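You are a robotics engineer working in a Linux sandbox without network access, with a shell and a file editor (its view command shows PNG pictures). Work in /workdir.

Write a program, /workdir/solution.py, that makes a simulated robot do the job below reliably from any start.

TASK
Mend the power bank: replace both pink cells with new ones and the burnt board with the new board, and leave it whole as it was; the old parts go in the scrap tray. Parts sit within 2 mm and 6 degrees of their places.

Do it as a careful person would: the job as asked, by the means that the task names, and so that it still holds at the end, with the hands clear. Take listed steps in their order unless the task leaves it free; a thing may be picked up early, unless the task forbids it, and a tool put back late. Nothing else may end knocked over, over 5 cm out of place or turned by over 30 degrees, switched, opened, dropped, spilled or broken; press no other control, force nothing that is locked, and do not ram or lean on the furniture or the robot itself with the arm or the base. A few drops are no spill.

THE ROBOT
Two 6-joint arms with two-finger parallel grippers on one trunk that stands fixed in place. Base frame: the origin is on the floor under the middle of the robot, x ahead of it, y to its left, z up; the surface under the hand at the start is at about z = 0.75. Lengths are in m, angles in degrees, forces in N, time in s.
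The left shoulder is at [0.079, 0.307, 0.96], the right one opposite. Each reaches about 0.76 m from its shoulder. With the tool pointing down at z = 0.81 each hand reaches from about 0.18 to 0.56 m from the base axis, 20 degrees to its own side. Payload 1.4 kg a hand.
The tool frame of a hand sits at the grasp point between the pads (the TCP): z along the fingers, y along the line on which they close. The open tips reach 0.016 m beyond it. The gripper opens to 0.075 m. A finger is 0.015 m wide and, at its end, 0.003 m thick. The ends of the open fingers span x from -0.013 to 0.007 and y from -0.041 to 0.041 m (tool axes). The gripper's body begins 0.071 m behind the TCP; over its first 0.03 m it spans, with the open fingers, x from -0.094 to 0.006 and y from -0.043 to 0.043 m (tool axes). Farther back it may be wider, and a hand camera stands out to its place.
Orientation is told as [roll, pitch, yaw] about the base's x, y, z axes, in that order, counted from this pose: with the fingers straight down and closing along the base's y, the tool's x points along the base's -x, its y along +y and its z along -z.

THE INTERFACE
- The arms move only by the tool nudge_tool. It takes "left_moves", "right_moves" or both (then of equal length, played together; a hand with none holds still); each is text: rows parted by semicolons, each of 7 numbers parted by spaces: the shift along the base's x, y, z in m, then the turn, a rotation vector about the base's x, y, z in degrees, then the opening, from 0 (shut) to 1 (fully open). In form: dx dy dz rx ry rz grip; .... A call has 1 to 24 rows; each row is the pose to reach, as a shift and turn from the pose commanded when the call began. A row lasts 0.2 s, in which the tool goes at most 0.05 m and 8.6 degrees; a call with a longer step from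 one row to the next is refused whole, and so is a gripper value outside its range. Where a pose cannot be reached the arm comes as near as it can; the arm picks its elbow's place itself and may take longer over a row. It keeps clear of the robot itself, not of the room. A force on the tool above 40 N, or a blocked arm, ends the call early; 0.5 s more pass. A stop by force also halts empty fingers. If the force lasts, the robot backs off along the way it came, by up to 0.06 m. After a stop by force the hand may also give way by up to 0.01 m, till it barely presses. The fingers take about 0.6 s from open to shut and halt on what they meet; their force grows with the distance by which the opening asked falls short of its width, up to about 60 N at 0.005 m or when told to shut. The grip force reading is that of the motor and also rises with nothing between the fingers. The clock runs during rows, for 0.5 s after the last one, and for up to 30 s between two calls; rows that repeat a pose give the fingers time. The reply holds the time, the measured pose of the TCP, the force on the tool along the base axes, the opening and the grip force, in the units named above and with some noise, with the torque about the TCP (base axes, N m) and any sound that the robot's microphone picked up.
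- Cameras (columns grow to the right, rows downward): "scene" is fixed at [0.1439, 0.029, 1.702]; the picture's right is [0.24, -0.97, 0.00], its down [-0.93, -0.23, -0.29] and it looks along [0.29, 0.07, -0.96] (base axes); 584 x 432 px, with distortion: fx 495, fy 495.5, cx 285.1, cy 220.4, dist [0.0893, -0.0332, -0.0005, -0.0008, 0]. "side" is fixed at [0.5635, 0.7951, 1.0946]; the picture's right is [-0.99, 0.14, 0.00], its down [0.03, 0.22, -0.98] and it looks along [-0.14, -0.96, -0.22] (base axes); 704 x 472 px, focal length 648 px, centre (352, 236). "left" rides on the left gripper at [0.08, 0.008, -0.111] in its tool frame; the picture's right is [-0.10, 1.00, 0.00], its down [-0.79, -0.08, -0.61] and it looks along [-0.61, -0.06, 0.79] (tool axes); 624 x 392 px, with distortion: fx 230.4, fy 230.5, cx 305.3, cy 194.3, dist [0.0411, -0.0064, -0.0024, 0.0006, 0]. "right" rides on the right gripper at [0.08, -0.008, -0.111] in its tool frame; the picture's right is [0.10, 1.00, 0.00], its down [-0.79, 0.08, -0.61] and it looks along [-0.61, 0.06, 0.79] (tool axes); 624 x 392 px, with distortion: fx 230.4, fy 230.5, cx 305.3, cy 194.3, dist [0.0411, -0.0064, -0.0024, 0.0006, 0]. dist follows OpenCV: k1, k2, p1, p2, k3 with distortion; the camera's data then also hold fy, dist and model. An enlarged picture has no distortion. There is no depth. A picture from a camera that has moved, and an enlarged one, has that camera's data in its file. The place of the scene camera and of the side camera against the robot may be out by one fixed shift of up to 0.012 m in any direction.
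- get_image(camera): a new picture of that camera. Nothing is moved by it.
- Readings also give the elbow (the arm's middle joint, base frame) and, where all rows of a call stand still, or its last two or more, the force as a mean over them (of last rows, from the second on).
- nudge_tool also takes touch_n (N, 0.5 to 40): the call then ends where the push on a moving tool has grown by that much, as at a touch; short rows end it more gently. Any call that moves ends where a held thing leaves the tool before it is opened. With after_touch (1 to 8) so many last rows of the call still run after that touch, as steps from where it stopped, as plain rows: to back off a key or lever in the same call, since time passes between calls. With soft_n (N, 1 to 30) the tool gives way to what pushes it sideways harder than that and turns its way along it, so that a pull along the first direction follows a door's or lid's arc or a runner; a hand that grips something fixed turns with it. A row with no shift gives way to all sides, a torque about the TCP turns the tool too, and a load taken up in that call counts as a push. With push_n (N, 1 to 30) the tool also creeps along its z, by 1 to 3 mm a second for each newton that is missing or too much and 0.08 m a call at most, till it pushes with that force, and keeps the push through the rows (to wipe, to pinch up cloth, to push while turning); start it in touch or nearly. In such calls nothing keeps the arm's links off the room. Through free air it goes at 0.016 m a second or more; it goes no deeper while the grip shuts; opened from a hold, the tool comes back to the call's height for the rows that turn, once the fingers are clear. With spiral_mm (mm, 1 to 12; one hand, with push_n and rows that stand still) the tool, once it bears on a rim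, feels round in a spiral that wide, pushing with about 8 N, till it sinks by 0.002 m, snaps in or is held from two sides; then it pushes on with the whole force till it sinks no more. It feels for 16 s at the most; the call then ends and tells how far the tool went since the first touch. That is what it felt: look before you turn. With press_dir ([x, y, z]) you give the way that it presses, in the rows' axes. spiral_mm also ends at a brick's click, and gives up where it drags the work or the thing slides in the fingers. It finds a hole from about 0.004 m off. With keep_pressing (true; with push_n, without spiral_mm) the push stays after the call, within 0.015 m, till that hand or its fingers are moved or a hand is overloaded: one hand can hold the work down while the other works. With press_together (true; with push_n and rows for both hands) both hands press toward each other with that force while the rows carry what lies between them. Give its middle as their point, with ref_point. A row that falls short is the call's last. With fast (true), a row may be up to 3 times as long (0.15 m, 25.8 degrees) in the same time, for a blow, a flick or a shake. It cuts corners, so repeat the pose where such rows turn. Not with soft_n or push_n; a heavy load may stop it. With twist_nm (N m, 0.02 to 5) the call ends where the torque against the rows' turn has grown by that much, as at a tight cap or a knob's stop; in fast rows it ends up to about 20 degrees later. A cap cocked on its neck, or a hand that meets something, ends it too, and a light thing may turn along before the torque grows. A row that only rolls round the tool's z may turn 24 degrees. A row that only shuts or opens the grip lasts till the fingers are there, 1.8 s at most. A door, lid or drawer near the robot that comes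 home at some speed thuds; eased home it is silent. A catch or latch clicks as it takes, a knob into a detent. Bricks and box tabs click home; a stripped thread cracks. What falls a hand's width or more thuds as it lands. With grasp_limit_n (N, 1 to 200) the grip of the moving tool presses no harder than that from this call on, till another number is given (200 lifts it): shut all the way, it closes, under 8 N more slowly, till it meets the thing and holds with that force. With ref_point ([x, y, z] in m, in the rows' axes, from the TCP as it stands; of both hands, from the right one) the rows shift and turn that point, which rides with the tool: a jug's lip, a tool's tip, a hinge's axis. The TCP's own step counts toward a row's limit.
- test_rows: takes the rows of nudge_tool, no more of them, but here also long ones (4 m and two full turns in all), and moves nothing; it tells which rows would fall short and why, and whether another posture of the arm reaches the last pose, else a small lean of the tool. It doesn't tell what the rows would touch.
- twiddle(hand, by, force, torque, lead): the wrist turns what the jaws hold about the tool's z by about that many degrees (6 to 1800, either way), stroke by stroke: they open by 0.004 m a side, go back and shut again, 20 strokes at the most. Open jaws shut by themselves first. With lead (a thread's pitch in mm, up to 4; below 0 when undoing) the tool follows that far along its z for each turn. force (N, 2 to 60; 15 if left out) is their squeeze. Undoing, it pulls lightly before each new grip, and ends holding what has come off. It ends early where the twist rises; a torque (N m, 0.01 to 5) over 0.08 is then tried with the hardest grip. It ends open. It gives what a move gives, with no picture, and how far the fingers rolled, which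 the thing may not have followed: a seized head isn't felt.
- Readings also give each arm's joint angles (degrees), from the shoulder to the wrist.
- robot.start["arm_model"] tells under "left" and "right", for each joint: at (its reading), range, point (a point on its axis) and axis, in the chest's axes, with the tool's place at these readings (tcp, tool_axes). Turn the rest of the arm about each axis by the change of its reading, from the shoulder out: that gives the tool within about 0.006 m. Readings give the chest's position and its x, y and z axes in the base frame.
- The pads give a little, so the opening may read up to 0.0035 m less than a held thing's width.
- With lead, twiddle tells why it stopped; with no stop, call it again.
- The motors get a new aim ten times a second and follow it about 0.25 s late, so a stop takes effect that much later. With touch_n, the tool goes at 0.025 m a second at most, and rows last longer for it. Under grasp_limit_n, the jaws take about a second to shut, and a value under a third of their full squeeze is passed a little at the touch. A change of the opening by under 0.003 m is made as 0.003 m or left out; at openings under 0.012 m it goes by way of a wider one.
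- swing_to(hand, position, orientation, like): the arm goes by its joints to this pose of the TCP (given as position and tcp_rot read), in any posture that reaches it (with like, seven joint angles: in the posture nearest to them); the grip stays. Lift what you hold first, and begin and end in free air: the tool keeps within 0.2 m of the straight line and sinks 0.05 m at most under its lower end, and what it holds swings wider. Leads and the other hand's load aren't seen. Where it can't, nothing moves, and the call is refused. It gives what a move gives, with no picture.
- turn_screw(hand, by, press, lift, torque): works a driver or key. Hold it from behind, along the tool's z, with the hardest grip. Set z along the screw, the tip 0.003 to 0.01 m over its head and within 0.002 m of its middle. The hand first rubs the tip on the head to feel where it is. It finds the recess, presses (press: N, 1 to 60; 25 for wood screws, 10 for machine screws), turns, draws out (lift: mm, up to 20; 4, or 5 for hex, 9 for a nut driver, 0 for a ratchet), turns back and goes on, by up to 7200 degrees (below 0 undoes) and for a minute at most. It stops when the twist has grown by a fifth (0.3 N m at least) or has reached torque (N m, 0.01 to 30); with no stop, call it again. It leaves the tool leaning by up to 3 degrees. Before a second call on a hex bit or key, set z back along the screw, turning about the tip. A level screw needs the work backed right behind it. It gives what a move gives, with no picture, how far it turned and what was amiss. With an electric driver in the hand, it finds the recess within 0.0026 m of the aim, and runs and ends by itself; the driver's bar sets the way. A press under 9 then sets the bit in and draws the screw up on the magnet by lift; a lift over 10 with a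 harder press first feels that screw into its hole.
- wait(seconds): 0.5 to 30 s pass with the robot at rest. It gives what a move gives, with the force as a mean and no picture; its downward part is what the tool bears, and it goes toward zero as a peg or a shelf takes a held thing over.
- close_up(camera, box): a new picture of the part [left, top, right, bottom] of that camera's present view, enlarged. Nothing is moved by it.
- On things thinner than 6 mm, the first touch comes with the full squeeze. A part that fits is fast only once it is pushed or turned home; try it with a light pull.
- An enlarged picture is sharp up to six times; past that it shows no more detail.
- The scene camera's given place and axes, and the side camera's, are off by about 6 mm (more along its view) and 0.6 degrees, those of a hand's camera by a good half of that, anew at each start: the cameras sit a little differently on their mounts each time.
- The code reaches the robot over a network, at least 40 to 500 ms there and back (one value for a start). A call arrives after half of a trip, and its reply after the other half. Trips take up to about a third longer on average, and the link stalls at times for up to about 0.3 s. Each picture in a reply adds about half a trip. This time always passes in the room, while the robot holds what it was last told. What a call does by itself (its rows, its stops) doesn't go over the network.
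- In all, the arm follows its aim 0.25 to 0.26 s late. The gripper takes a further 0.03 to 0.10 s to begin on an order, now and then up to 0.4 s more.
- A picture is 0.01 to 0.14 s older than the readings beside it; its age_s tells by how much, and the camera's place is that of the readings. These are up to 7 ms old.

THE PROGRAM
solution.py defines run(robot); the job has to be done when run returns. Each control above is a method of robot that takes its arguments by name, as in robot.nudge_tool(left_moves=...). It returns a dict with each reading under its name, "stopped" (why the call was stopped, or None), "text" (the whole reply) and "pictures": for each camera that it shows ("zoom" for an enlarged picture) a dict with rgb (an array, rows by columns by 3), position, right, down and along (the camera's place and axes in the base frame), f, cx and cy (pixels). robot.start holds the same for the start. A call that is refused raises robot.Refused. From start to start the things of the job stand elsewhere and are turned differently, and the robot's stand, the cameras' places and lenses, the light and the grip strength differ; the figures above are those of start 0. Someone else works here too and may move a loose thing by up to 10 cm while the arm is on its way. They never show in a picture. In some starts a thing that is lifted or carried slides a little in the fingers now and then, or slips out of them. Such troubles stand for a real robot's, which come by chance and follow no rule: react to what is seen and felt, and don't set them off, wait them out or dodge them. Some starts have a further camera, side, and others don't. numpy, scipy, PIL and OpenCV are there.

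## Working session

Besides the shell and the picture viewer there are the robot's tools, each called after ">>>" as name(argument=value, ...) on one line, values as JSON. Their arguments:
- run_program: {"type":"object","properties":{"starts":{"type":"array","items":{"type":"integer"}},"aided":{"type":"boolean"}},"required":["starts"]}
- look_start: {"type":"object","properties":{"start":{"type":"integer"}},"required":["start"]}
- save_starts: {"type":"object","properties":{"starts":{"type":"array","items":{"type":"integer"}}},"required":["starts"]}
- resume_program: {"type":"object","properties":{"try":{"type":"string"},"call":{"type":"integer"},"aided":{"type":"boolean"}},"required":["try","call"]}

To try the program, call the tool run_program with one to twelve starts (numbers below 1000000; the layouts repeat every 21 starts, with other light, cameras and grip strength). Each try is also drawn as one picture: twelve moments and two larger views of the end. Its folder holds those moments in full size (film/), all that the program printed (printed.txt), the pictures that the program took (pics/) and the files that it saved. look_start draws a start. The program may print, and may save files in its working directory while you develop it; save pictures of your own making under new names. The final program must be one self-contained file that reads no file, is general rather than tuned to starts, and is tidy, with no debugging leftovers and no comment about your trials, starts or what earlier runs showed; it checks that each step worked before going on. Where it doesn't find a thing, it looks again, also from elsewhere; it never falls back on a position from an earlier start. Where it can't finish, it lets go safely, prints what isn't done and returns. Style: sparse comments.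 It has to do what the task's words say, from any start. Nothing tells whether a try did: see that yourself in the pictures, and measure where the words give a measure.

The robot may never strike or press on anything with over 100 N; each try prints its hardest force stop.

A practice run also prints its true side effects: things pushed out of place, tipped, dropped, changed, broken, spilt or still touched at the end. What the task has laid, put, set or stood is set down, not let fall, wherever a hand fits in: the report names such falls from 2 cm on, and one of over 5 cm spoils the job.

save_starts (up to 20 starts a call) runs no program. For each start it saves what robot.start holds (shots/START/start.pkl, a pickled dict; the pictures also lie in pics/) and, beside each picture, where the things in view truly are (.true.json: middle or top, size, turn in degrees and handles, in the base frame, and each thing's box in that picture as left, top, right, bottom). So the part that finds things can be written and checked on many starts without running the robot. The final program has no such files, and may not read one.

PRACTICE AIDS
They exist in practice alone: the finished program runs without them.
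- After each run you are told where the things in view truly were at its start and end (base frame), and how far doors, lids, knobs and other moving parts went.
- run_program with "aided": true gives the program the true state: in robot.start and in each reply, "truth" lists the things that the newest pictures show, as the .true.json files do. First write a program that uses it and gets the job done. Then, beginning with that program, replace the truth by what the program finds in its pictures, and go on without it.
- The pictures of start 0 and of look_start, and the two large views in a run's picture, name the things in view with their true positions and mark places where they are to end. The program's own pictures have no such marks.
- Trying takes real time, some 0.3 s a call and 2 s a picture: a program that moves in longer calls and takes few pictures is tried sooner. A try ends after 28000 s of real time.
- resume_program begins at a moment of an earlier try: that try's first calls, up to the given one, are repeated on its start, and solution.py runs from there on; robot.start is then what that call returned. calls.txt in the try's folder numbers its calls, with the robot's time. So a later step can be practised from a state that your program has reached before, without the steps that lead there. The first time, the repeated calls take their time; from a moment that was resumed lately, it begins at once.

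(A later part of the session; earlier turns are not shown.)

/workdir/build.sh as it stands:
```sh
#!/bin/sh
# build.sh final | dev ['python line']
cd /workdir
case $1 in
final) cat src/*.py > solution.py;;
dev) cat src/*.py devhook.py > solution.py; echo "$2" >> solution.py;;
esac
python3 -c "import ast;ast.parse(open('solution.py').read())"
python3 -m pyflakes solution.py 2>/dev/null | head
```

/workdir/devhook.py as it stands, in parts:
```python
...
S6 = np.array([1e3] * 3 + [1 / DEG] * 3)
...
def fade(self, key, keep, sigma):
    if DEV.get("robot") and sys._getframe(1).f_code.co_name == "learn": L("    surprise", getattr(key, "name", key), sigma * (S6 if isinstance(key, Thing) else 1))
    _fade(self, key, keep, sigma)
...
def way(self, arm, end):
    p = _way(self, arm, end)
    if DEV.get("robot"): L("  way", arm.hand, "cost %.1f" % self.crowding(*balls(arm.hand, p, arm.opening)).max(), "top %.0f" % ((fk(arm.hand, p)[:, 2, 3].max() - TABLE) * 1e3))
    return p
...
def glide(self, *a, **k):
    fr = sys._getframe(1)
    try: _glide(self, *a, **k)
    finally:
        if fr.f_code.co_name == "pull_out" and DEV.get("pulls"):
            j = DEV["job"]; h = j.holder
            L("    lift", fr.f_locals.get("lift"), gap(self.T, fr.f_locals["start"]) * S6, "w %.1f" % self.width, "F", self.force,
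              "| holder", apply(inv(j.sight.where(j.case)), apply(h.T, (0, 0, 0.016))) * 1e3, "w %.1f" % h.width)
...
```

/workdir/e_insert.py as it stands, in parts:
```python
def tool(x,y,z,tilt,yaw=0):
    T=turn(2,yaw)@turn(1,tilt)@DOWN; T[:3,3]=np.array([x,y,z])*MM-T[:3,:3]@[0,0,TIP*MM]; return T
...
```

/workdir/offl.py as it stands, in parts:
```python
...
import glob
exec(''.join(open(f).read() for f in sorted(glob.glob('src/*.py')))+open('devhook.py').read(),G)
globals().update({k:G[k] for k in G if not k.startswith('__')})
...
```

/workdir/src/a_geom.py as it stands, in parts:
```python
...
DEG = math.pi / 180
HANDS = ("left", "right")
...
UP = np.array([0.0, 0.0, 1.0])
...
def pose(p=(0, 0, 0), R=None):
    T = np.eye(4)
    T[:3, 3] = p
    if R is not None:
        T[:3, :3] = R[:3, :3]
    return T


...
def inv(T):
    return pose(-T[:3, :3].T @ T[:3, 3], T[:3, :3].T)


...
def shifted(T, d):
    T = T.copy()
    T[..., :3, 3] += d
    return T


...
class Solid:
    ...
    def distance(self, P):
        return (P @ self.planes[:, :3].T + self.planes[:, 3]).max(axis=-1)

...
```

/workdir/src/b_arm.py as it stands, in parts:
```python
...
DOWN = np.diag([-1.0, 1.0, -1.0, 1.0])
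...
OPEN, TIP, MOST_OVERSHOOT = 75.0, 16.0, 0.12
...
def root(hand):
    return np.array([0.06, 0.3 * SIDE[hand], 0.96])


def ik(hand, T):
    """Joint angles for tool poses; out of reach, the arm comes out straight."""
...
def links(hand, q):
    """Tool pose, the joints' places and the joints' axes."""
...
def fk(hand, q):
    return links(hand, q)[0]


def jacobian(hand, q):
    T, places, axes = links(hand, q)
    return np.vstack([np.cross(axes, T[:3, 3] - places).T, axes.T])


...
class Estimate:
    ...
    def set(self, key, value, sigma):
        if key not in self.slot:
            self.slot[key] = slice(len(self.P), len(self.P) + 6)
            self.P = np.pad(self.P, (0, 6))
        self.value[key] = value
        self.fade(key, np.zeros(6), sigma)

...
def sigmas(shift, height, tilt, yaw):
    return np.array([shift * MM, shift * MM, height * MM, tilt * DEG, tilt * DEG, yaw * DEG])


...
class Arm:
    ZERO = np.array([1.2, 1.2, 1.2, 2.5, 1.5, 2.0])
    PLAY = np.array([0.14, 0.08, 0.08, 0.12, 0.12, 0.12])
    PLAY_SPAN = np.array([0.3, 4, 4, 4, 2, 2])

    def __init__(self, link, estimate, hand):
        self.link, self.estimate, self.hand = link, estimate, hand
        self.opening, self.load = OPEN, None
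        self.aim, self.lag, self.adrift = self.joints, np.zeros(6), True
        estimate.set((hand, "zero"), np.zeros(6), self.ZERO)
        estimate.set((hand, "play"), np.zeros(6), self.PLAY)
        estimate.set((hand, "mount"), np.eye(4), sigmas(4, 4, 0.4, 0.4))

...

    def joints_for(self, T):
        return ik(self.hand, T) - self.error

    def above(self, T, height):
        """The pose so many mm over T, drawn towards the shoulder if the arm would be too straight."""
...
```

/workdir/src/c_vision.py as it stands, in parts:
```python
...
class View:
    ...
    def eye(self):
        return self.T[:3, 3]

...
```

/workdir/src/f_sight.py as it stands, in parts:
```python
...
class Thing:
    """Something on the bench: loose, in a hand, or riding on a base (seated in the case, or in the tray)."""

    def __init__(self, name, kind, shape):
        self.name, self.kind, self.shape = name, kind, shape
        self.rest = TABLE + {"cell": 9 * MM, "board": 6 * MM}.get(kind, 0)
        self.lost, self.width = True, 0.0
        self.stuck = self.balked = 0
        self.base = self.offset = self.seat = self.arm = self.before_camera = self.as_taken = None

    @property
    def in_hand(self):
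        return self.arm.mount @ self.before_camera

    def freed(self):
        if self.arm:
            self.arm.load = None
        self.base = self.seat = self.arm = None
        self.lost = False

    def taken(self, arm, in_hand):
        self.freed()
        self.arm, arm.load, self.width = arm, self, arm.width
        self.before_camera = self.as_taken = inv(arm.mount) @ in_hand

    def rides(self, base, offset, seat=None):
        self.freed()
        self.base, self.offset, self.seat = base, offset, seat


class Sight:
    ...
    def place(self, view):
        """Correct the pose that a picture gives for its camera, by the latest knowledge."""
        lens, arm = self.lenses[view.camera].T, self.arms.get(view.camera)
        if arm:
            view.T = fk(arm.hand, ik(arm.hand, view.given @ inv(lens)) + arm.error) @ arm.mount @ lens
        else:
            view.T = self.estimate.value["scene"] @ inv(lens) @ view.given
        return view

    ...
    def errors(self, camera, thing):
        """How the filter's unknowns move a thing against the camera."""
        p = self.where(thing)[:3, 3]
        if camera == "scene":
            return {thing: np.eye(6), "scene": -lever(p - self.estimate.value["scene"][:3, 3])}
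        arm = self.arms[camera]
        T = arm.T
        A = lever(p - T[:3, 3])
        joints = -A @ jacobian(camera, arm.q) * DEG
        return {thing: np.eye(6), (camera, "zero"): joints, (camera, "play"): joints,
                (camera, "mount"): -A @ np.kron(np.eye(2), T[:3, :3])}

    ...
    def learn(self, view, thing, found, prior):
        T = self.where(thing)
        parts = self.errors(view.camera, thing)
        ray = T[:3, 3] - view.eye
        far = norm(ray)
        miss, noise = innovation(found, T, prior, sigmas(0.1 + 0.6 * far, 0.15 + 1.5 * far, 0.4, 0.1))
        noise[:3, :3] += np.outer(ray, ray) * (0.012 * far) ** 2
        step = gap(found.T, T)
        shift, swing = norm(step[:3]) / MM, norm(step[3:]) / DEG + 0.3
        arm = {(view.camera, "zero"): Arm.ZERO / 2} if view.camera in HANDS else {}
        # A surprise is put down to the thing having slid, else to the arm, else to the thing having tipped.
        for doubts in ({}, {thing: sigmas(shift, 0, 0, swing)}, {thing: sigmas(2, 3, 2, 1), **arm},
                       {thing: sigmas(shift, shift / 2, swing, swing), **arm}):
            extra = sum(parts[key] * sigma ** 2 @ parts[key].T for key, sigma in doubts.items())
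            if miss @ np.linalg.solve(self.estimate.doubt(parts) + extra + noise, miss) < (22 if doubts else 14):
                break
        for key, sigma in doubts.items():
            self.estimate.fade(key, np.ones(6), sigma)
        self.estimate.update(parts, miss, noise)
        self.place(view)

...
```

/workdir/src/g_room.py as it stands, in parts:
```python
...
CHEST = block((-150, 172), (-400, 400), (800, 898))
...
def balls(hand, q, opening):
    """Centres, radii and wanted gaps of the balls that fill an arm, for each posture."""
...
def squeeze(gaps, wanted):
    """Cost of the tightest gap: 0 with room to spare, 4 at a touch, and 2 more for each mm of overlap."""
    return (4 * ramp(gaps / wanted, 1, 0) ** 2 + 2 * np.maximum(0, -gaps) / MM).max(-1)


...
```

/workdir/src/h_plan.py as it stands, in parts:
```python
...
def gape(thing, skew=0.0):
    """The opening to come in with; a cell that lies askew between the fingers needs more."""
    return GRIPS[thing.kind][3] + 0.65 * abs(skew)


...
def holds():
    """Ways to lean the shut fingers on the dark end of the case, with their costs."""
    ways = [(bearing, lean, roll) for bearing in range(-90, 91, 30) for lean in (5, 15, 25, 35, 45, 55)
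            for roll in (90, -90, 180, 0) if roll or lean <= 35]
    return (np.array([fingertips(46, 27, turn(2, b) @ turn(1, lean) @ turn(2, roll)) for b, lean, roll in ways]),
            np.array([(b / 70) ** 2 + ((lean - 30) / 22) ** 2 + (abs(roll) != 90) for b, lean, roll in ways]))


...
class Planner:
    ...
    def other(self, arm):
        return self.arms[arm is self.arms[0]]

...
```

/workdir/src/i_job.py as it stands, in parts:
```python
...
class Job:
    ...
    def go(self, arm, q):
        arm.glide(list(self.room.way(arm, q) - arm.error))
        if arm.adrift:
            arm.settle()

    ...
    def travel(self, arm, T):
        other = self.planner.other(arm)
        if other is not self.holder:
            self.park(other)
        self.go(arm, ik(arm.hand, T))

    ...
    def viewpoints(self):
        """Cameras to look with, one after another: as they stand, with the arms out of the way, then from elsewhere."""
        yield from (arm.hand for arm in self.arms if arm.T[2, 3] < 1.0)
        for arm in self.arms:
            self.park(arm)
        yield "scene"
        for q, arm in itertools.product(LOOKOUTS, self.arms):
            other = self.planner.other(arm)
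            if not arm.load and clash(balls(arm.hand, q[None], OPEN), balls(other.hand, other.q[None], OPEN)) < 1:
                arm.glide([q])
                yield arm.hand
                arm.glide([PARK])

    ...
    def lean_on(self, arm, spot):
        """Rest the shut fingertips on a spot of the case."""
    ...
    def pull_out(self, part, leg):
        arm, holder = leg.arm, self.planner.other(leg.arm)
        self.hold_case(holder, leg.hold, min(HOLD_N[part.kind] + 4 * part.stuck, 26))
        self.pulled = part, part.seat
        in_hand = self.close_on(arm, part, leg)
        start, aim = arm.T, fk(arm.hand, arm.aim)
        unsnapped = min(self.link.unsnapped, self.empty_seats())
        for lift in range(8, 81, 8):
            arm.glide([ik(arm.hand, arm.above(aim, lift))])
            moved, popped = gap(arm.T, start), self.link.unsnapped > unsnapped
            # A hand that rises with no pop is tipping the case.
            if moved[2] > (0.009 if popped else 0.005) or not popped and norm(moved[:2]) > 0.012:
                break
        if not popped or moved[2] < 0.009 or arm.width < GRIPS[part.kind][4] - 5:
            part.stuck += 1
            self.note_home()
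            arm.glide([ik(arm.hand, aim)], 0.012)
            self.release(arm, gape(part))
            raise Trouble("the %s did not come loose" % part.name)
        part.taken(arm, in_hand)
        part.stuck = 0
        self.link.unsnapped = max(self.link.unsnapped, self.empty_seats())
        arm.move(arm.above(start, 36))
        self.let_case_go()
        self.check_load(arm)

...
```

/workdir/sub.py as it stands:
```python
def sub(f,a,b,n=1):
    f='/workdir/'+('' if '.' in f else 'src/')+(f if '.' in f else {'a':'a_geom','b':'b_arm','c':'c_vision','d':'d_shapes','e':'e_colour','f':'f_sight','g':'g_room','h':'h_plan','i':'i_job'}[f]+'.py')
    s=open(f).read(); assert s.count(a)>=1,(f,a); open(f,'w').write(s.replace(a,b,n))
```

```bash
cd /workdir; cat src/g_room.py
```

```text
# ---------------------------------------------------------------- room to move

BENCH, STEP = ((0.1, 0.9), (-0.64, 0.64)), 4 * MM
MAT, WHITE, OTHER, UNSEEN = range(4)
CHEST = block((-150, 172), (-400, 400), (800, 898))
# Balls that fill the hand: x, y, z, radius and the gap each likes to keep, in mm. A finger's y counts from its pad.
FINGER = np.array([(-1, 1.5, 12, 4, 5), (-1, 2.5, 3, 5.5, 5), (-12, 2.5, 4, 5.5, 5), (-2, 3.5, -10, 7, 6),
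                   (-23, 3.5, -8, 7, 6), (-5, 6, -26, 10, 8), (-33, 6, -22, 10, 8), (-8, 10, -44, 13, 12),
                   (-45, 10, -36, 13, 12), (-10, 11, -60, 14, 15), (-45, 11, -58, 14, 15), (-78, 11, -56, 14, 15)])
PALM = np.array([(x, y, -84, 21, 20) for x in (-76, -44, -12) for y in (-30, 0, 30)]
                + [(-40, 0, -120, 32, 20), (-44, 0, -166, 45, 20), (20, 0, -105, 18, 20), (52, 0, -110, 18, 20),
                   (90, 0, -119, 25, 20)])
FINGERS = 2 * len(FINGER)


def balls(hand, q, opening):
    """Centres, radii and wanted gaps of the balls that fill an arm, for each posture."""
    T, places, axes = links(hand, q)
    finger = FINGER + (0, opening / 2, 0, 0, 0)
    own = np.vstack([finger, finger * (1, -1, 1, 1, 1), PALM]) * MM
    wrist = [places[..., 4, :] + side * 0.05 * axes[..., 4, :] for side in (1, -1)]
    limbs = [places[..., i, :] * (1 - t) + places[..., i + 1, :] * t for i in (1, 2) for t in (0.4, 0.6, 0.8, 1.0)]
    centres = np.concatenate([apply(T, own[:, :3]), np.stack(wrist + limbs, -2)], -2)
    return centres, np.r_[own[:, 3], [0.035] * 2, [0.045] * 8], np.r_[own[:, 4], [0.02] * 10]


def squeeze(gaps, wanted):
    """Cost of the tightest gap: 0 with room to spare, 4 at a touch, and 2 more for each mm of overlap."""
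    return (4 * ramp(gaps / wanted, 1, 0) ** 2 + 2 * np.maximum(0, -gaps) / MM).max(-1)


def clash(first, second):
    """Cost of nearness for each posture of one arm's balls against each of another's."""
    (A, a, wanted_a), (B, b, wanted_b) = first, second
    square = (A * A).sum(-1)[:, None, :, None] + (B * B).sum(-1)[:, None, :] - 2 * (A[:, None] @ B.transpose(0, 2, 1))
    wanted = wanted_a[:, None] + wanted_b
    gaps = np.sqrt(np.maximum(square, 0)) - a[:, None] - b - ramp(wanted, 0.012, 0.04) * 0.016
    return squeeze(gaps.reshape(len(A), len(B), -1), wanted.ravel() * 0.6)


def wide(mask, width):
    """The parts of a mask that are at least so wide."""
    disc = cv2.getStructuringElement(cv2.MORPH_ELLIPSE, (round(width / STEP) | 1,) * 2)
    return cv2.morphologyEx(mask.astype(np.uint8), cv2.MORPH_OPEN, disc) > 0


def signed_gap(mask):
    inside, outside = (cv2.distanceTransform(m.astype(np.uint8), cv2.DIST_L2, 5) for m in (mask, ~mask))
    return np.clip(outside - inside, -200, 200) * STEP


def hull_of(mask):
    filled = np.zeros(mask.shape, np.uint8)
    return cv2.fillConvexPoly(filled, cv2.convexHull(np.argwhere(mask)[:, ::-1].astype(np.int32)), 1) > 0


def covered(view, corners):
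    """The pixels of a view that a convex body covers."""
    mask = np.zeros(view.size[::-1], np.uint8)
    ahead = corners[(corners - view.eye) @ view.T[:3, 2] > 0.01]
    if len(ahead) > 2:
        cv2.fillConvexPoly(mask, cv2.convexHull(np.clip(view.project(ahead), -9000, 9000).round().astype(np.int32)), 1)
    return mask > 0


class Room:
    """The bench as the cameras show it: bare mat, clutter, what lies beyond, and the tall bottle."""

    def __init__(self, sight):
        self.sight = sight
        self.ground = grid(*BENCH, TABLE, STEP)
        self.bare = self.brink = self.bottle = None
        self.charts, self.layers, self.shunned = [], [], []

    def chart(self, camera):
        """Take an overview and label what it shows. The scene camera's comes first."""
        view = self.sight.overview(camera)
        r, b, light = np.moveaxis(tones(cv2.GaussianBlur(view.rgb, (0, 0), 1.3)) - view.mat, -1, 0)
        labels = np.full(r.shape, OTHER, np.uint8)
        labels[HUES["white"](r, b, light) > 0.5] = WHITE
        shade = np.clip(-light, 0, 1)
        labels[(np.hypot(r + 0.02 * shade, b - 0.03 * shade) < 0.075) & (light > -1.1) & (light < 0.45)] = MAT
        for arm in self.sight.arms.values():
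            if view.camera == arm.hand:
                for solid in finger_shape(round(arm.width)).at(arm.T)[:-1]:
                    labels[covered(view, np.vstack([solid.corners + 4 * MM * d for d in np.r_[np.eye(3), -np.eye(3)]]))] = UNSEEN
                continue
            for centre, radius in zip(*balls(arm.hand, arm.q, arm.width)[:2]):
                if view.shows(centre, -200):
                    size = (radius + 0.02) * view.f[0] / ((centre - view.eye) @ view.T[:3, 2])
                    cv2.circle(labels, tuple(int(v) for v in view.project(centre)), int(size), UNSEEN, -1)
        self.charts.append((view, labels))
        return view

    def discount_things(self):
        """Things that are tracked may move, so the charts show bare mat in their places."""
        for (view, labels), (thing, T) in itertools.product(self.charts, self.lying([])):
            box = block(*np.c_[thing.shape.low / MM - 6, thing.shape.high / MM + (6, 6, 0)])
            labels[covered(self.sight.place(view), apply(T, box.corners)) & (labels != UNSEEN)] = MAT

    def labelled(self, height):
        """For each overview: what it shows behind each place at a height over the bench."""
        P = self.ground + height * UP
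        layers = []
        for view, labels in self.charts:
            u = np.clip(self.sight.place(view).project(P).round().astype(int), 0, view.size - 1)
            seen = view.shows(P) & ~CHEST.hides(view.eye, P.reshape(-1, 3)).reshape(P.shape[:2])
            layers.append(np.where(seen, labels[u[..., 1], u[..., 0]], UNSEEN))
        return np.array(layers)

    def refresh(self):
        """Lay the labels onto the bench, by the latest knowledge of the cameras."""
        def open_mat(labels):
            return wide(~wide(labels != MAT, 0.012), 0.028)

        layers = self.labelled(0)
        seen = layers != UNSEEN
        bare = np.array([open_mat(labels) for labels in layers])
        regions, _ = ndimage.label(np.where(seen[0], bare[0], bare.any(0)) | (bare.sum(0) > 2))
        if not regions.any():
            raise Trouble("the bench is not to be seen")
        mat = regions == 1 + np.bincount(regions.ravel())[1:].argmax()
        bench = hull_of(mat)
        aisle = hull_of(mat | ((self.ground[..., 0] < 0.17) & (np.abs(self.ground[..., 1]) < 0.4)))
        plates = 2 * sum(wide(~wide(labels != WHITE, 0.03), 0.04) for labels in layers) >= seen.sum(0)
        seen_through = sum(wide(labels == MAT, 0.02) for labels in self.labelled(0.055))
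        doubtful = ~mat & ~plates & (bench | ~aisle) & (seen_through < 2)
        bulky = ndimage.binary_dilation(wide(doubtful, 0.085), iterations=6, mask=wide(doubtful, 0.03))
        self.layers = [(signed_gap(bench & ~mat & seen.any(0)), 0.006, 0.3), (signed_gap(bulky) - 5 * MM, 0.072, 0.6),
                       (signed_gap(~aisle) + 0.02, 0.17, 0.06)]
        self.bare, self.brink = -signed_gap(mat), -signed_gap(bench)
        votes = sum(ndimage.gaussian_filter(bottle_votes(view, self.ground), 3) for view, _ in self.charts)
        votes = votes * (self.bare < 0.02) * (self.ground[..., 0] > 0.2)
        self.bottle = self.ground.reshape(-1, 3)[votes.argmax()] if votes.max() > 0.15 else None

    def at(self, layer, P):
        index = np.moveaxis((P[..., :2] - self.ground[0, 0, :2]) / STEP, -1, 0)
        return ndimage.map_coordinates(layer, index, order=1, mode="nearest")

    def lying(self, skip):
        """The things on the bench, with the poses at which they were last known."""
        return [(thing, self.sight.where(thing)) for thing in self.sight.things if not (thing.arm or thing.seat or thing in skip)]

    def boxes(self, skip):
        """Pose, corners and top of each box that the things on the bench fill."""
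        return [(T, low, high, T[2, 3] + high[2]) for thing, T in self.lying(skip) for low, high in thing.shape.bulk]

    def crowding(self, P, radius, wanted, skip=(), extra=()):
        """Cost of each set of balls against the bench and all that stands on it."""
        bottom = P[..., 2] - radius
        cost = squeeze(bottom - TABLE, np.where(radius > 0.015, wanted, 0.5 * MM))
        cost += squeeze(CHEST.distance(P) - radius, wanted)
        low = (bottom < TABLE + 0.1).reshape(-1, len(radius)).any(0)
        if low.any():
            Q = P[..., low, :]
            cost += np.max([0 * cost] + [squeeze(column_gap(outline_gap(Q, *box), Q[..., 2] - top) - radius[low], wanted[low])
                                         for *box, top in itertools.chain(self.boxes(skip), extra)], axis=0)
        for layer, height, weight in self.layers:
            cost += weight * squeeze(column_gap(self.at(layer, P), P[..., 2] - TABLE - height) - radius, wanted)
        if self.bottle is not None:
            level = np.linalg.norm(P[..., :2] - self.bottle[:2], axis=-1)
            gaps = np.minimum(column_gap(level - 0.055, P[..., 2] - 1.02), column_gap(level - 0.03, P[..., 2] - 1.07))
            cost += 2 * squeeze(gaps - radius, 0.03)
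        return cost

    def cost(self, arm, T, opening, skip=(), extra=()):
        """How awkward each of these tool poses is for an arm, leaving the other arm aside."""
        poses = T.reshape(-1, 4, 4)
        q = ik(arm.hand, poses)
        cost = posture_cost(q - arm.error)
        for who, failed in self.shunned:
            cost += 8 * (who is arm) * ramp(np.linalg.norm((poses - failed) / (0.25, 0.25, 0.25, 0.02), axis=(1, 2)), 1.5, 0.5)
        fair = np.flatnonzero(cost < 60)
        for some in np.array_split(fair, 1 + len(fair) // 2000):
            if len(some):
                cost[some] += self.crowding(*balls(arm.hand, q[some], opening), skip, extra)
        return cost.reshape(T.shape[:-2])

    def leaning(self, arm, T, newtons, extra=()):
        """Cost of bearing down on the case with shut fingers at each of these poses."""
        q = arm.joints_for(T)
        aim = q + bend(arm.hand, q, -newtons * UP)
        P, radius, _ = balls(arm.hand, aim, 0)
        return (self.cost(arm, T, 0, [self.sight.case], extra) + (overshoot(arm.hand, q, aim) / 0.085) ** 4
                + posture_cost(aim) / 4 + squeeze(CHEST.distance(P) - radius, 0.01))

    def berth(self, thing, poses, wanted=0.03):
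        """Cost of laying a thing at each of these poses on the mat."""
        P = apply(poses, footprint(thing.shape))
        gaps = self.at(self.bare, P)
        for other, T in self.lying([thing]):
            gaps = np.minimum(gaps, outline_gap(P, T, other.shape.low, other.shape.high))
        return squeeze(gaps - 6 * MM, wanted) + squeeze(self.at(self.brink, P) - 0.015, 0.05)

    def way(self, arm, end):
        """The postures along the freest way from where an arm stands to the posture end."""
        start, other = arm.q, next(a for a in self.sight.arms.values() if a is not arm)
        t = np.linspace(0, 1, 25)

        def paths(vias, rise):
            knots = np.array([start, *vias, end])
            spans = np.r_[0, np.cumsum(np.abs(np.diff(knots, axis=0)).max(1) + 5)]
            q = np.stack([np.interp(t * spans[-1], spans, column) for column in knots.T], -1)
            T = fk(arm.hand, q)
            T[:, 2, 3] = np.interp(t * spans[-1], spans, fk(arm.hand, knots)[:, 2, 3]) + rise * ramp(0.5 - abs(t - 0.5), 0, 0.2)
            return ik(arm.hand, T)

        def best(options):
            q = np.array([paths(*option) for option in options])
            T = fk(arm.hand, q)
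            body = balls(arm.hand, q.reshape(-1, 6), max(arm.width, arm.opening))
            cost = self.crowding(*body) + clash(body, balls(other.hand, other.q[None], other.width))[:, 0]
            cost = cost.reshape(len(q), -1) + 0.4 * posture_cost(q - arm.error)
            total = np.abs(np.diff(q, axis=1)).max(2).sum(1) / 150
            if arm.load:
                P = apply(T @ arm.load.in_hand, arm.load.shape.corners)
                cost += self.crowding(P, np.zeros(P.shape[-2]), np.full(P.shape[-2], 0.015))
                total += 15 * T[..., 2, 3].max(1)
            i = (total + cost.max(1) + 3 * cost.mean(1)).argmin()
            return q[i], cost[i].max() - cost[i, [0, -1]].max(), options[i]

        high = [np.r_[q[0], PARK[1:5], q[5]] for q in (start, end)]
        path, excess, option = best([([], rise) for rise in (0, 0.02, 0.05, 0.1)] + [(high[:1], 0), (high[1:], 0), (high, 0)])
        if excess > 2:
            random = np.random.default_rng(0)
            vias = start + random.uniform(0, 1, (80, 6)) * (end - start) + random.normal(0, 14, (80, 6))
            path, excess, _ = best([option] + [([via], 0) for via in vias])
        if excess > 40:
            raise Trouble("the %s arm has no free way" % arm.hand)
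        return path[1:]
```

```bash
cd /workdir; cat src/h_plan.py
```

```text
# ---------------------------------------------------------------- choosing hands, grips and places

# Per kind, in mm: where the fingertips take it along x, how much that shifts with the hand turned about,
# the height of their lowest corner, the opening to come in with, and the width between the pads.
GRIPS = {"case": (47, -1, 3, 73, 57), "lid": (4, 0, 6, 75, 57), "clip": (0, 0, 7, 64, 50),
         "cell": (0, -5, -3.2, 31, 17), "board": (-0.5, 2.5, 3.3, 56, 43)}
FALLEN_GRIPS = {CLIP_ON_SIDE: (4.7, 0, 2), CLIP_ON_BACK: (0, 0, 0.8)}
# Where to push a part home with a fingertip: x and z in mm.
PUSHES = {"lid": (0, 17.6), "clip": (0, 13.9), "cell": (-18, 9), "board": (6.5, 6)}
HOLD_N = {"lid": 18, "clip": 18, "cell": 18, "board": 23}
TILTS = np.array([-45, -40, -35, -30, -25, -18, -10, 0, 10, 20])
# A loose cell may be taken rolled, and askew (degrees) or off centre (mm).
ROLLS = np.array([0, -10, 10, -20, 20])
SLANTS = [(skew, 0) for skew in (0, -15, 15, -30, 30, -45, 45)] + [(0, -4.5), (0, 4.5)]
HOPELESS = 45


def fingertips(x, z, orientation):
    return pose((x * MM, 0, z * MM)) @ orientation @ DOWN @ pose((0, 0, -TIP * MM))


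def grasps(thing):
    """Tool poses in a thing's frame, with the camera on either side, and their costs."""
    x, shift, low = FALLEN_GRIPS.get(thing.shape, GRIPS[thing.kind][:3])
    side, tilt = np.repeat([1, -1], len(TILTS)), np.tile(TILTS, 2)
    x, z = x + side * shift, low + np.maximum(-4 * np.sin(tilt * DEG), 6 * np.sin(tilt * DEG))
    cost, turns = ((tilt + 18) / 14) ** 2, turn(2, 90 - 90 * side) @ turn(1, tilt)
    if thing.kind == "case":
        # It is gripped by its dark end, with the fingers' slanting edges off the lid; by the lid only as a last resort.
        x = x + 24 * np.tan(np.maximum(0, np.where(side > 0, -tilt, 42 + tilt)) * DEG)
        cost = np.r_[cost + ((x - 50) / 7) ** 2 + 2 * HOPELESS * (x > 62), cost + 56, cost + 60]
        x, z, turns = np.r_[x, 0 * x, 0 * x - 40], np.tile(z, 3), np.tile(turns, (3, 1, 1))
    elif thing.seat:
        # Nearer to the hand that holds the case, a harder pull does not tip it.
        x = x + {"lid": 14, "cell": 9}.get(thing.kind, 0) * min(thing.stuck, 2)
    return np.array([fingertips(*way) for way in zip(x, z, turns)]), cost


def gape(thing, skew=0.0):
    """The opening to come in with; a cell that lies askew between the fingers needs more."""
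    return GRIPS[thing.kind][3] + 0.65 * abs(skew)


def ajar(thing):
    """The opening to let go with."""
    return min(gape(thing), GRIPS[thing.kind][4] + 10)


def holds():
    """Ways to lean the shut fingers on the dark end of the case, with their costs."""
    ways = [(bearing, lean, roll) for bearing in range(-90, 91, 30) for lean in (5, 15, 25, 35, 45, 55)
            for roll in (90, -90, 180, 0) if roll or lean <= 35]
    return (np.array([fingertips(46, 27, turn(2, b) @ turn(1, lean) @ turn(2, roll)) for b, lean, roll in ways]),
            np.array([(b / 70) ** 2 + ((lean - 30) / 22) ** 2 + (abs(roll) != 90) for b, lean, roll in ways]))


def overlap(part, poses, other, T):
    """Cost of laying a part at each of these poses with another at T."""
    gaps = outline_gap(apply(poses, footprint(part.shape, 8 * MM)), T, other.shape.low, other.shape.high)
    return np.minimum(squeeze(gaps, 8 * MM) * 3.5, HOPELESS)


def reach(poses, options):
    """A quick cost of reaching a thing at each pose, with the best of these arms, their grasps and the grasps' costs."""
    return np.min([(posture_cost(arm.joints_for(poses[:, None] @ G[best])) + cost[best]).min(1)
                   for arm, G, cost, *_ in options for best in [np.argsort(cost)[:8]]], axis=0)


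class Leg:
    """One carry: which arm, its grasp and the roll of a cell under it, where to, and how the other arm holds the case."""

    def __init__(self, cost, arm, grasp, roll, target, last, hold):
        self.cost, self.arm, self.grasp, self.roll = cost, arm, grasp, roll
        self.target, self.last, self.hold = target, last, hold


class Planner:
    def __init__(self, sight, room):
        self.sight, self.room, self.case = sight, room, sight.case
        self.arms = list(sight.arms.values())
        self.holds, self.hold_costs = holds()

    def other(self, arm):
        return self.arms[arm is self.arms[0]]

    def table(self, arm, thing, poses, G, opening=None, skip=()):
        """Cost of each grasp of a thing at each of its poses."""
        return self.room.cost(arm, poses[:, None] @ G, opening or gape(thing), [thing, *skip])

    def picks(self, arm, thing, G):
        """Cost of picking a loose thing up with each grasp, and how the fingers best shift and turn it as they close."""
        T = self.sight.where(thing)
        rolls, slants = (ROLLS, SLANTS) if thing.kind == "cell" else (ROLLS[:1], SLANTS[:1])
        moves = np.array([flat(0, side * MM, 0, skew) @ turn(0, rolls) for skew, side in slants])
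        skip = [self.case] if self.sight.on_case(thing, T) else []
        cost = np.vstack([self.table(arm, thing, T @ some, G, gape(thing, skew), skip)
                          + (skew / 12) ** 2 + (side / 4) ** 2 + (rolls[:, None] / 10) ** 2
                          for (skew, side), some in zip(slants, moves)])
        return cost.min(0), moves.reshape(-1, 4, 4)[cost.argmin(0)]

    def pulls(self, arm, thing, seat, C, G):
        """Cost of pulling a part out of the case at C with each grasp, and the best hold for it."""
        holder, T = self.other(arm), C @ SEATS[seat]
        cost = self.table(arm, thing, T[None], G, skip=[self.case])[0]
        cost[(G[:, 0, 0] > 0) | (G[:, 0, 2] < -0.01)] += 2 * HOPELESS
        choice = np.zeros(len(G), int)
        fair = np.flatnonzero(cost < HOPELESS)
        rising = (T, thing.shape.low, thing.shape.high, TABLE + 0.06)
        holding = self.hold_costs + self.room.leaning(holder, C @ self.holds, HOLD_N[thing.kind], [rising]) if len(fair) else []
        some = np.argsort(holding)[:35]
        for i in fair:
            worker = balls(arm.hand, ik(arm.hand, np.array([shifted(T @ G[i], UP * h) for h in (0, 0.03, 0.06)])), gape(thing))
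            total = holding[some] + clash(worker, balls(holder.hand, ik(holder.hand, C @ self.holds[some]), 0)).max(0)
            cost[i] += total.min()
            choice[i] = some[total.argmin()]
        return cost, self.holds[choice]

    def hindrance(self, thing, poses, spare):
        """Cost of a thing at each of these poses being in the way of the easiest grasp of a spare part."""
        G, liking = grasps(spare)
        costs, rolls = (np.array(v) for v in zip(*(self.picks(arm, spare, G) for arm in self.arms)))
        i, k = np.unravel_index((costs + liking).argmin(), costs.shape)
        hand = self.arms[i].hand
        P, radius, wanted = balls(hand, ik(hand, self.sight.where(spare) @ rolls[i, k] @ G[k]), gape(spare))
        P, low, high = apply(np.linalg.inv(poses), P), thing.shape.low, thing.shape.high
        gaps = column_gap(outline_gap(P, np.eye(4), low, high), P[..., 2] - high[2]) - radius
        return np.minimum(squeeze(gaps, wanted), 8)

    def spots(self, thing, count, rank, wanted=0.03, pitch=0.02, yaws=24):
        """Good poses for a thing on the bare mat, with their costs; rank is a quick further cost to sift them by."""
        P = grid((0.22, 0.64), (-0.26, 0.36), TABLE + (thing.kind == "cell") * 9 * MM, pitch).reshape(-1, 3)
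        P = P[self.room.at(self.room.bare, P) > min(-thing.shape.low[:2])]
        poses = flat(P[:, :1], P[:, 1:2], P[:, 2:], np.arange(0, 360, 360 / yaws)).reshape(-1, 4, 4)
        outlying = np.min([apart(poses, pose(root(hand))) for hand in HANDS], axis=0) - 0.43
        cost = self.room.berth(thing, poses, wanted) + 40 * np.maximum(0, outlying) * (thing is not self.case)
        poses, cost = poses[cost < HOPELESS / 2], cost[cost < HOPELESS / 2]
        if not len(poses):
            raise Trouble("there is no room for the %s" % thing.name)
        for other, _ in self.room.lying([thing]):
            if other.kind in ("cell", "board") and not other.base:
                cost += self.hindrance(thing, poses, other)
        keep = np.argsort(cost + rank(poses) + np.random.default_rng(0).uniform(0, 4, len(cost)))[:count]
        return poses[keep], cost[keep]

    def push(self, part):
        """The arm, and its pose on the case, for pushing a part home with the fingertips."""
        ways = list(itertools.product(range(0, 360, 30), (0, -15, -30)))
        spots = SEATS[part.seat] @ np.array([fingertips(*PUSHES[part.kind], turn(2, b) @ turn(1, tilt)) for b, tilt in ways])
        costs = np.array([self.room.leaning(arm, self.sight.where(self.case) @ spots, 22) for arm in self.arms])
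        costs += [(wrap(b) / 120) ** 2 + ((tilt + 12) / 15) ** 2 for b, tilt in ways]
        i, k = np.unravel_index(costs.argmin(), costs.shape)
        return self.arms[i], spots[k]

    def tray_poses(self, part, tray):
        """Poses for a part on the floor of the tray, their costs, and the costs of reaching them."""
        T = self.sight.where(tray)
        P = grid((-0.032, 0.033), (-0.044, 0.045), 0.004 + (part.kind == "cell") * 9 * MM, 0.008).reshape(-1, 3)
        poses = T @ flat(P[:, :1], P[:, 1:2], P[:, 2:], np.arange(0, 360, 15)).reshape(-1, 4, 4)
        room = -outline_gap(apply(poses, footprint(part.shape)), T, tray.shape.low, tray.shape.high).max(-1) - 9 * MM
        poses, cost = poses[room > 0], squeeze(room[room > 0, None], 5 * MM)
        for other in self.sight.things:
            if other.base is tray:
                cost += overlap(part, poses, other, self.sight.where(other))
        chance = np.random.default_rng(0).uniform(0, 8, len(cost))
        some = np.argsort(cost + chance)[:600]
        G, liking = (a[::2] for a in grasps(part))
        access = np.min([(self.table(arm, part, poses[some], G, ajar(part)) + liking).min(1) for arm in self.arms], axis=0)
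        best = np.argsort((cost + chance)[some] + access)[:180]
        return poses[some[best]], cost[some[best]], access[best]

    def in_tray(self, parts, tray):
        """Poses in the tray for the first of these parts, with costs that leave room for the rest."""
        options = [self.tray_poses(part, tray) for part in parts]
        total = np.zeros([len(poses) for poses, _, _ in options], np.float32)
        for i, (poses, cost, access) in enumerate(options):
            total += np.expand_dims(cost + access * (i > 0), [k for k in range(len(parts)) if k != i])
            for j in range(i):
                table = np.array([overlap(parts[i], poses, parts[j], T) for T in options[j][0]])
                total += np.expand_dims(table, [k for k in range(len(parts)) if k not in (i, j)])
        cost = total.reshape(len(total), -1).min(1)
        return options[0][0], cost - cost.min()

    def leg(self, thing, poses, costs, seat=False, aside=False):
        """The first carry on the cheapest way to one of the poses, directly or by way of the mat."""
        self.room.refresh()
        G, liking = grasps(thing)
        if thing.kind == "cell" and not seat:
            poses, costs = (poses[:, None] @ turn(0, ROLLS[:3])).reshape(-1, 4, 4), (costs[:, None] + (0, 1, 1)).ravel()

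        def finish(arm, G):
            cost = self.table(arm, thing, poses, G, ajar(thing), [self.case] if seat else []) + costs[:, None]
            # Under an upright hand with its camera at the open end, the lid hides the whole case.
            blind = (thing.kind == "lid") * (G[:, 0, 0] < 0) * ramp(G[:, 0, 2], 0.13, 0.05)
            return cost + seat * (3 * (G[:, 0, 0] > 0) + 40 * np.maximum(0, -G[:, 0, 2]) + 30 * blind)

        firsts = []
        if thing.arm:
            firsts.append((thing.arm, inv(thing.in_hand)[None], np.zeros(1), [None], [None]))
        for arm in self.arms if not thing.arm else []:
            if thing.seat:
                cost, hold = self.pulls(arm, thing, thing.seat, self.sight.where(self.case), G)
                firsts.append((arm, G, cost + liking, [np.eye(4)] * len(G), hold))
            else:
                cost, roll = self.picks(arm, thing, G)
                firsts.append((arm, G, cost + liking, roll, [None] * len(G)))

        def cheapest(targets, onward, last):
            legs = []
            for arm, first, cost, roll, hold in firsts:
                fair = np.flatnonzero(cost <= min(cost.min() + 15, 2 * HOPELESS))
                if len(fair) and len(targets):
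                    total = onward(arm, first[fair]) + cost[fair]
                    m, k = np.unravel_index(total.argmin(), total.shape)
                    legs.append(Leg(total[m, k], arm, first[fair[k]], roll[fair[k]], targets[m], last, hold[fair[k]]))
            return legs

        legs = [] if aside else cheapest(poses, finish, True)
        if min([leg.cost for leg in legs], default=math.inf) > 12:
            seconds = [(arm, G, finish(arm, G).min(0) + liking) for arm in self.arms]
            spots, berth = self.spots(thing, 500, lambda P: reach(P, firsts) + reach(P, seconds) + 8 * apart(P, poses[0]))
            berth += 8 * apart(spots, poses[0]) + (0 if aside else 9)
            berth += np.min([(self.table(arm, thing, spots, G) + cost).min(1) for arm, G, cost in seconds], axis=0)
            legs += cheapest(spots, lambda arm, G: self.table(arm, thing, spots, G, ajar(thing)) + berth[:, None], False)
        leg = min(legs, key=lambda leg: leg.cost, default=None)
        if leg is None or leg.cost > 2 * HOPELESS:
            raise Trouble("no hand can take the %s where it has to go" % thing.name)
        return leg

    def station_cost(self, C, parts):
        """Cost of the hardest of these parts, given by seat, with the case at C."""
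        return max(min((self.pulls(arm, part, seat, C, G)[0] + liking).min() for arm in self.arms)
                   for seat, part in parts.items() for G, liking in [grasps(part)])

    def station(self, parts, bearable):
        """A better place for the case, if the parts are hard to get at where it lies."""
        self.room.refresh()
        here = self.sight.where(self.case)
        present = self.station_cost(here, parts) + HOPELESS * (tilt_of(here) > 2.5)
        if present < bearable:
            return None
        G, liking = grasps(self.case)
        carriers = [(arm, G, self.table(arm, self.case, here[None], G)[0] + liking) for arm in self.arms]

        def moving(poses):
            return reach(poses, carriers) / 2 + 10 * apart(poses, here) + 2 * (1 - poses[:, :3, 0] @ here[:3, 0])

        poses, cost = self.spots(self.case, 4000, moving, 0.015, 0.015, 36)
        cost += moving(poses)
        least = cost + np.min([
            np.mean([posture_cost(arm.joints_for(poses @ SEATS[seat] @ grasps(part)[0][5]))
                     for seat, part in parts.items()], axis=0)
            + (posture_cost(self.other(arm).joints_for(poses[:, None] @ self.holds[::5])) + self.hold_costs[::5]).min(1)
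            for arm in self.arms], axis=0)
        best, tried = (present - 5, None), []
        for i in np.argsort(least):
            if len(tried) == 25 or least[i] > best[0]:
                break
            if all(norm(gap(poses[i], T) * (1, 1, 0, 0, 0, 0.08)) > 0.025 for T in tried):
                tried.append(poses[i])
                total = cost[i] + self.station_cost(poses[i], parts)
                if total < best[0]:
                    best = total, poses[i]
        return best[1]
```

```bash
cd /workdir
cat > t.py <<'E'
from sub import sub
sub('b','''    ZERO = np.array([1.2, 1.2, 1.2, 2.5, 1.5, 2.0])
''','''    ZERO = np.array([1.0, 1.2, 1.5, 2.7, 1.5, 2.2])
''')
sub('b','''        estimate.set((hand, "zero"), np.zeros(6), self.ZERO)
''','''        # The readings are truest straight ahead of the shoulder: there the joints' errors turn the tool without shifting it.
        self.discount = jacobian(hand, ik(hand, pose(root(hand) + (0.26, 0, -0.09)) @ DOWN)) * np.repeat([1, 0], 3)[:, None]
        estimate.set((hand, "foot"), np.zeros(6), sigmas(3, 3, 0, 0))
        estimate.set((hand, "zero"), np.zeros(6), self.ZERO)
''')
sub('b','''    @property
    def q(self):
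        return self.joints + self.error

    @property
    def T(self):
        return fk(self.hand, self.q)
''','''    @property
    def offset(self):
        value = self.estimate.value
        return (value[self.hand, "foot"] - self.discount @ value[self.hand, "zero"] * DEG)[:3]

    @property
    def q(self):
        return self.joints + self.error

    @property
    def T(self):
        return self.tool(self.q)
''')
sub('b','''    def joints_for(self, T):
        return ik(self.hand, T) - self.error
''','''    def tool(self, q):
        """Where the tool truly is in a true posture."""
        return shifted(fk(self.hand, q), self.offset)

    def posture(self, T):
        return ik(self.hand, shifted(T, -self.offset))

    def joints_for(self, T):
        return self.posture(T) - self.error
''')
sub('f','view.T = fk(arm.hand, ik(arm.hand, view.given @ inv(lens)) + arm.error) @ arm.mount @ lens','view.T = arm.tool(ik(arm.hand, view.given @ inv(lens)) + arm.error) @ arm.mount @ lens')
sub('f','''        return {thing: np.eye(6), (camera, "zero"): joints, (camera, "play"): joints,
                (camera, "mount"): -A @ np.kron(np.eye(2), T[:3, :3])}''','''        return {thing: np.eye(6), (camera, "zero"): joints + arm.discount * DEG, (camera, "play"): joints,
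                (camera, "foot"): -np.eye(6), (camera, "mount"): -A @ np.kron(np.eye(2), T[:3, :3])}''')
sub('f','arm = {(view.camera, "zero"): Arm.ZERO / 2} if view.camera in HANDS else {}','arm = {(view.camera, "zero"): Arm.ZERO / 2, (view.camera, "foot"): sigmas(2, 2, 0, 0)} if view.camera in HANDS else {}')
sub('g','def balls(hand, q, opening):','def balls(arm, q, opening):')
sub('g','T, places, axes = links(hand, q)','T, places, axes = links(arm.hand, q)')
sub('g','np.stack(wrist + limbs, -2)], -2)\n','np.stack(wrist + limbs, -2)], -2) + arm.offset\n')
sub('g','balls(arm.hand,','balls(arm,',9); sub('g','balls(other.hand,','balls(other,',9)
sub('g','q = ik(arm.hand, poses)','q = arm.posture(poses)')
sub('g','''            T = fk(arm.hand, q)
            body''','''            T = arm.tool(q)
            body''')
sub('h','balls(arm.hand, ik(arm.hand, np.array([shifted(T @ G[i], UP * h) for h in (0, 0.03, 0.06)])), gape(thing))','balls(arm, arm.posture(np.array([shifted(T @ G[i], UP * h) for h in (0, 0.03, 0.06)])), gape(thing))')
sub('h','balls(holder.hand, ik(holder.hand, C @ self.holds[some]), 0)','balls(holder, holder.posture(C @ self.holds[some]), 0)')
sub('h','''        hand = self.arms[i].hand
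        P, radius, wanted = balls(hand, ik(hand, self.sight''','''        arm = self.arms[i]
        P, radius, wanted = balls(arm, arm.posture(self.sight''')
sub('i','self.go(arm, ik(arm.hand, T))','self.go(arm, arm.posture(T))')
sub('i','balls(arm.hand, q[None], OPEN), balls(other.hand,','balls(arm, q[None], OPEN), balls(other,')
sub('i','''        start, aim = arm.T, fk(arm.hand, arm.aim)
''','''        start, aim = arm.T, arm.aim
''')
sub('i','''        for lift in range(8, 81, 8):
            arm.glide([ik(arm.hand, arm.above(aim, lift))])
''','''        for pull in [arm.joints_for(arm.above(arm.tool(aim + arm.error), lift)) for lift in range(8, 81, 8)]:
            arm.glide([pull])
''')
sub('i','arm.glide([ik(arm.hand, aim)], 0.012)','arm.glide([aim], 0.012)')
sub('devhook.py','balls(arm.hand, p','balls(arm, p')
sub('devhook.py','''sigma * (S6 if isinstance(key, Thing) else 1))''','''sigma * (S6 if isinstance(key, Thing) else 1)) if not (isinstance(key, tuple) and key[1] == "foot") else 0''')
E
python3 t.py; grep -n "ik(\|fk(\|balls(" src/[c-i]*.py | cut -c1-170
```

```text
src/f_sight.py:120:            view.T = arm.tool(ik(arm.hand, view.given @ inv(lens)) + arm.error) @ arm.mount @ lens
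src/g_room.py:18:def balls(arm, q, opening):
src/g_room.py:90:            for centre, radius in zip(*balls(arm, arm.q, arm.width)[:2]):
src/g_room.py:178:                cost[some] += self.crowding(*balls(arm, q[some], opening), skip, extra)
src/g_room.py:185:        P, radius, _ = balls(arm, aim, 0)
src/g_room.py:206:            T = fk(arm.hand, q)
src/g_room.py:207:            T[:, 2, 3] = np.interp(t * spans[-1], spans, fk(arm.hand, knots)[:, 2, 3]) + rise * ramp(0.5 - abs(t - 0.5), 0, 0.2)
src/g_room.py:208:            return ik(arm.hand, T)
src/g_room.py:213:            body = balls(arm, q.reshape(-1, 6), max(arm.width, arm.opening))
src/g_room.py:214:            cost = self.crowding(*body) + clash(body, balls(other, other.q[None], other.width))[:, 0]
src/h_plan.py:114:            worker = balls(arm, arm.posture(np.array([shifted(T @ G[i], UP * h) for h in (0, 0.03, 0.06)])), gape(thing))
src/h_plan.py:115:            total = holding[some] + clash(worker, balls(holder, holder.posture(C @ self.holds[some]), 0)).max(0)
src/h_plan.py:126:        P, radius, wanted = balls(arm, arm.posture(self.sight.where(spare) @ rolls[i, k] @ G[k]), gape(spare))
src/i_job.py:92:            if not arm.load and clash(balls(arm, q[None], OPEN), balls(other, other.q[None], OPEN)) < 1:
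```

```bash
cd /workdir; cat > t.py <<'E'
from sub import sub
sub('g','squeeze(CHEST.distance(P) - radius, 0.01))','squeeze(CHEST.distance(P - arm.offset) - radius, 0.01))')
sub('i','def lean_on(self, arm, spot):','def lean_on(self, arm, spot, slack):')
sub('i','(18, 9, 3, -2, -5)) > 8:','(18, 9, 3, -2, -5)) > slack:')
sub('i','self.lean_on(arm, hold)','self.lean_on(arm, hold, 8)')
sub('i','self.lean_on(arm, spot)\n','self.lean_on(arm, spot, 12)\n')
sub('i','"the %s is not in the scrap tray"','"the %s is not known to be in the scrap tray"')
E
python3 t.py; ./build.sh dev 'DEV["keep"]=1'; mkdir -p snap/063; cp src/*.py snap/063/
```

```text
(no output)
```

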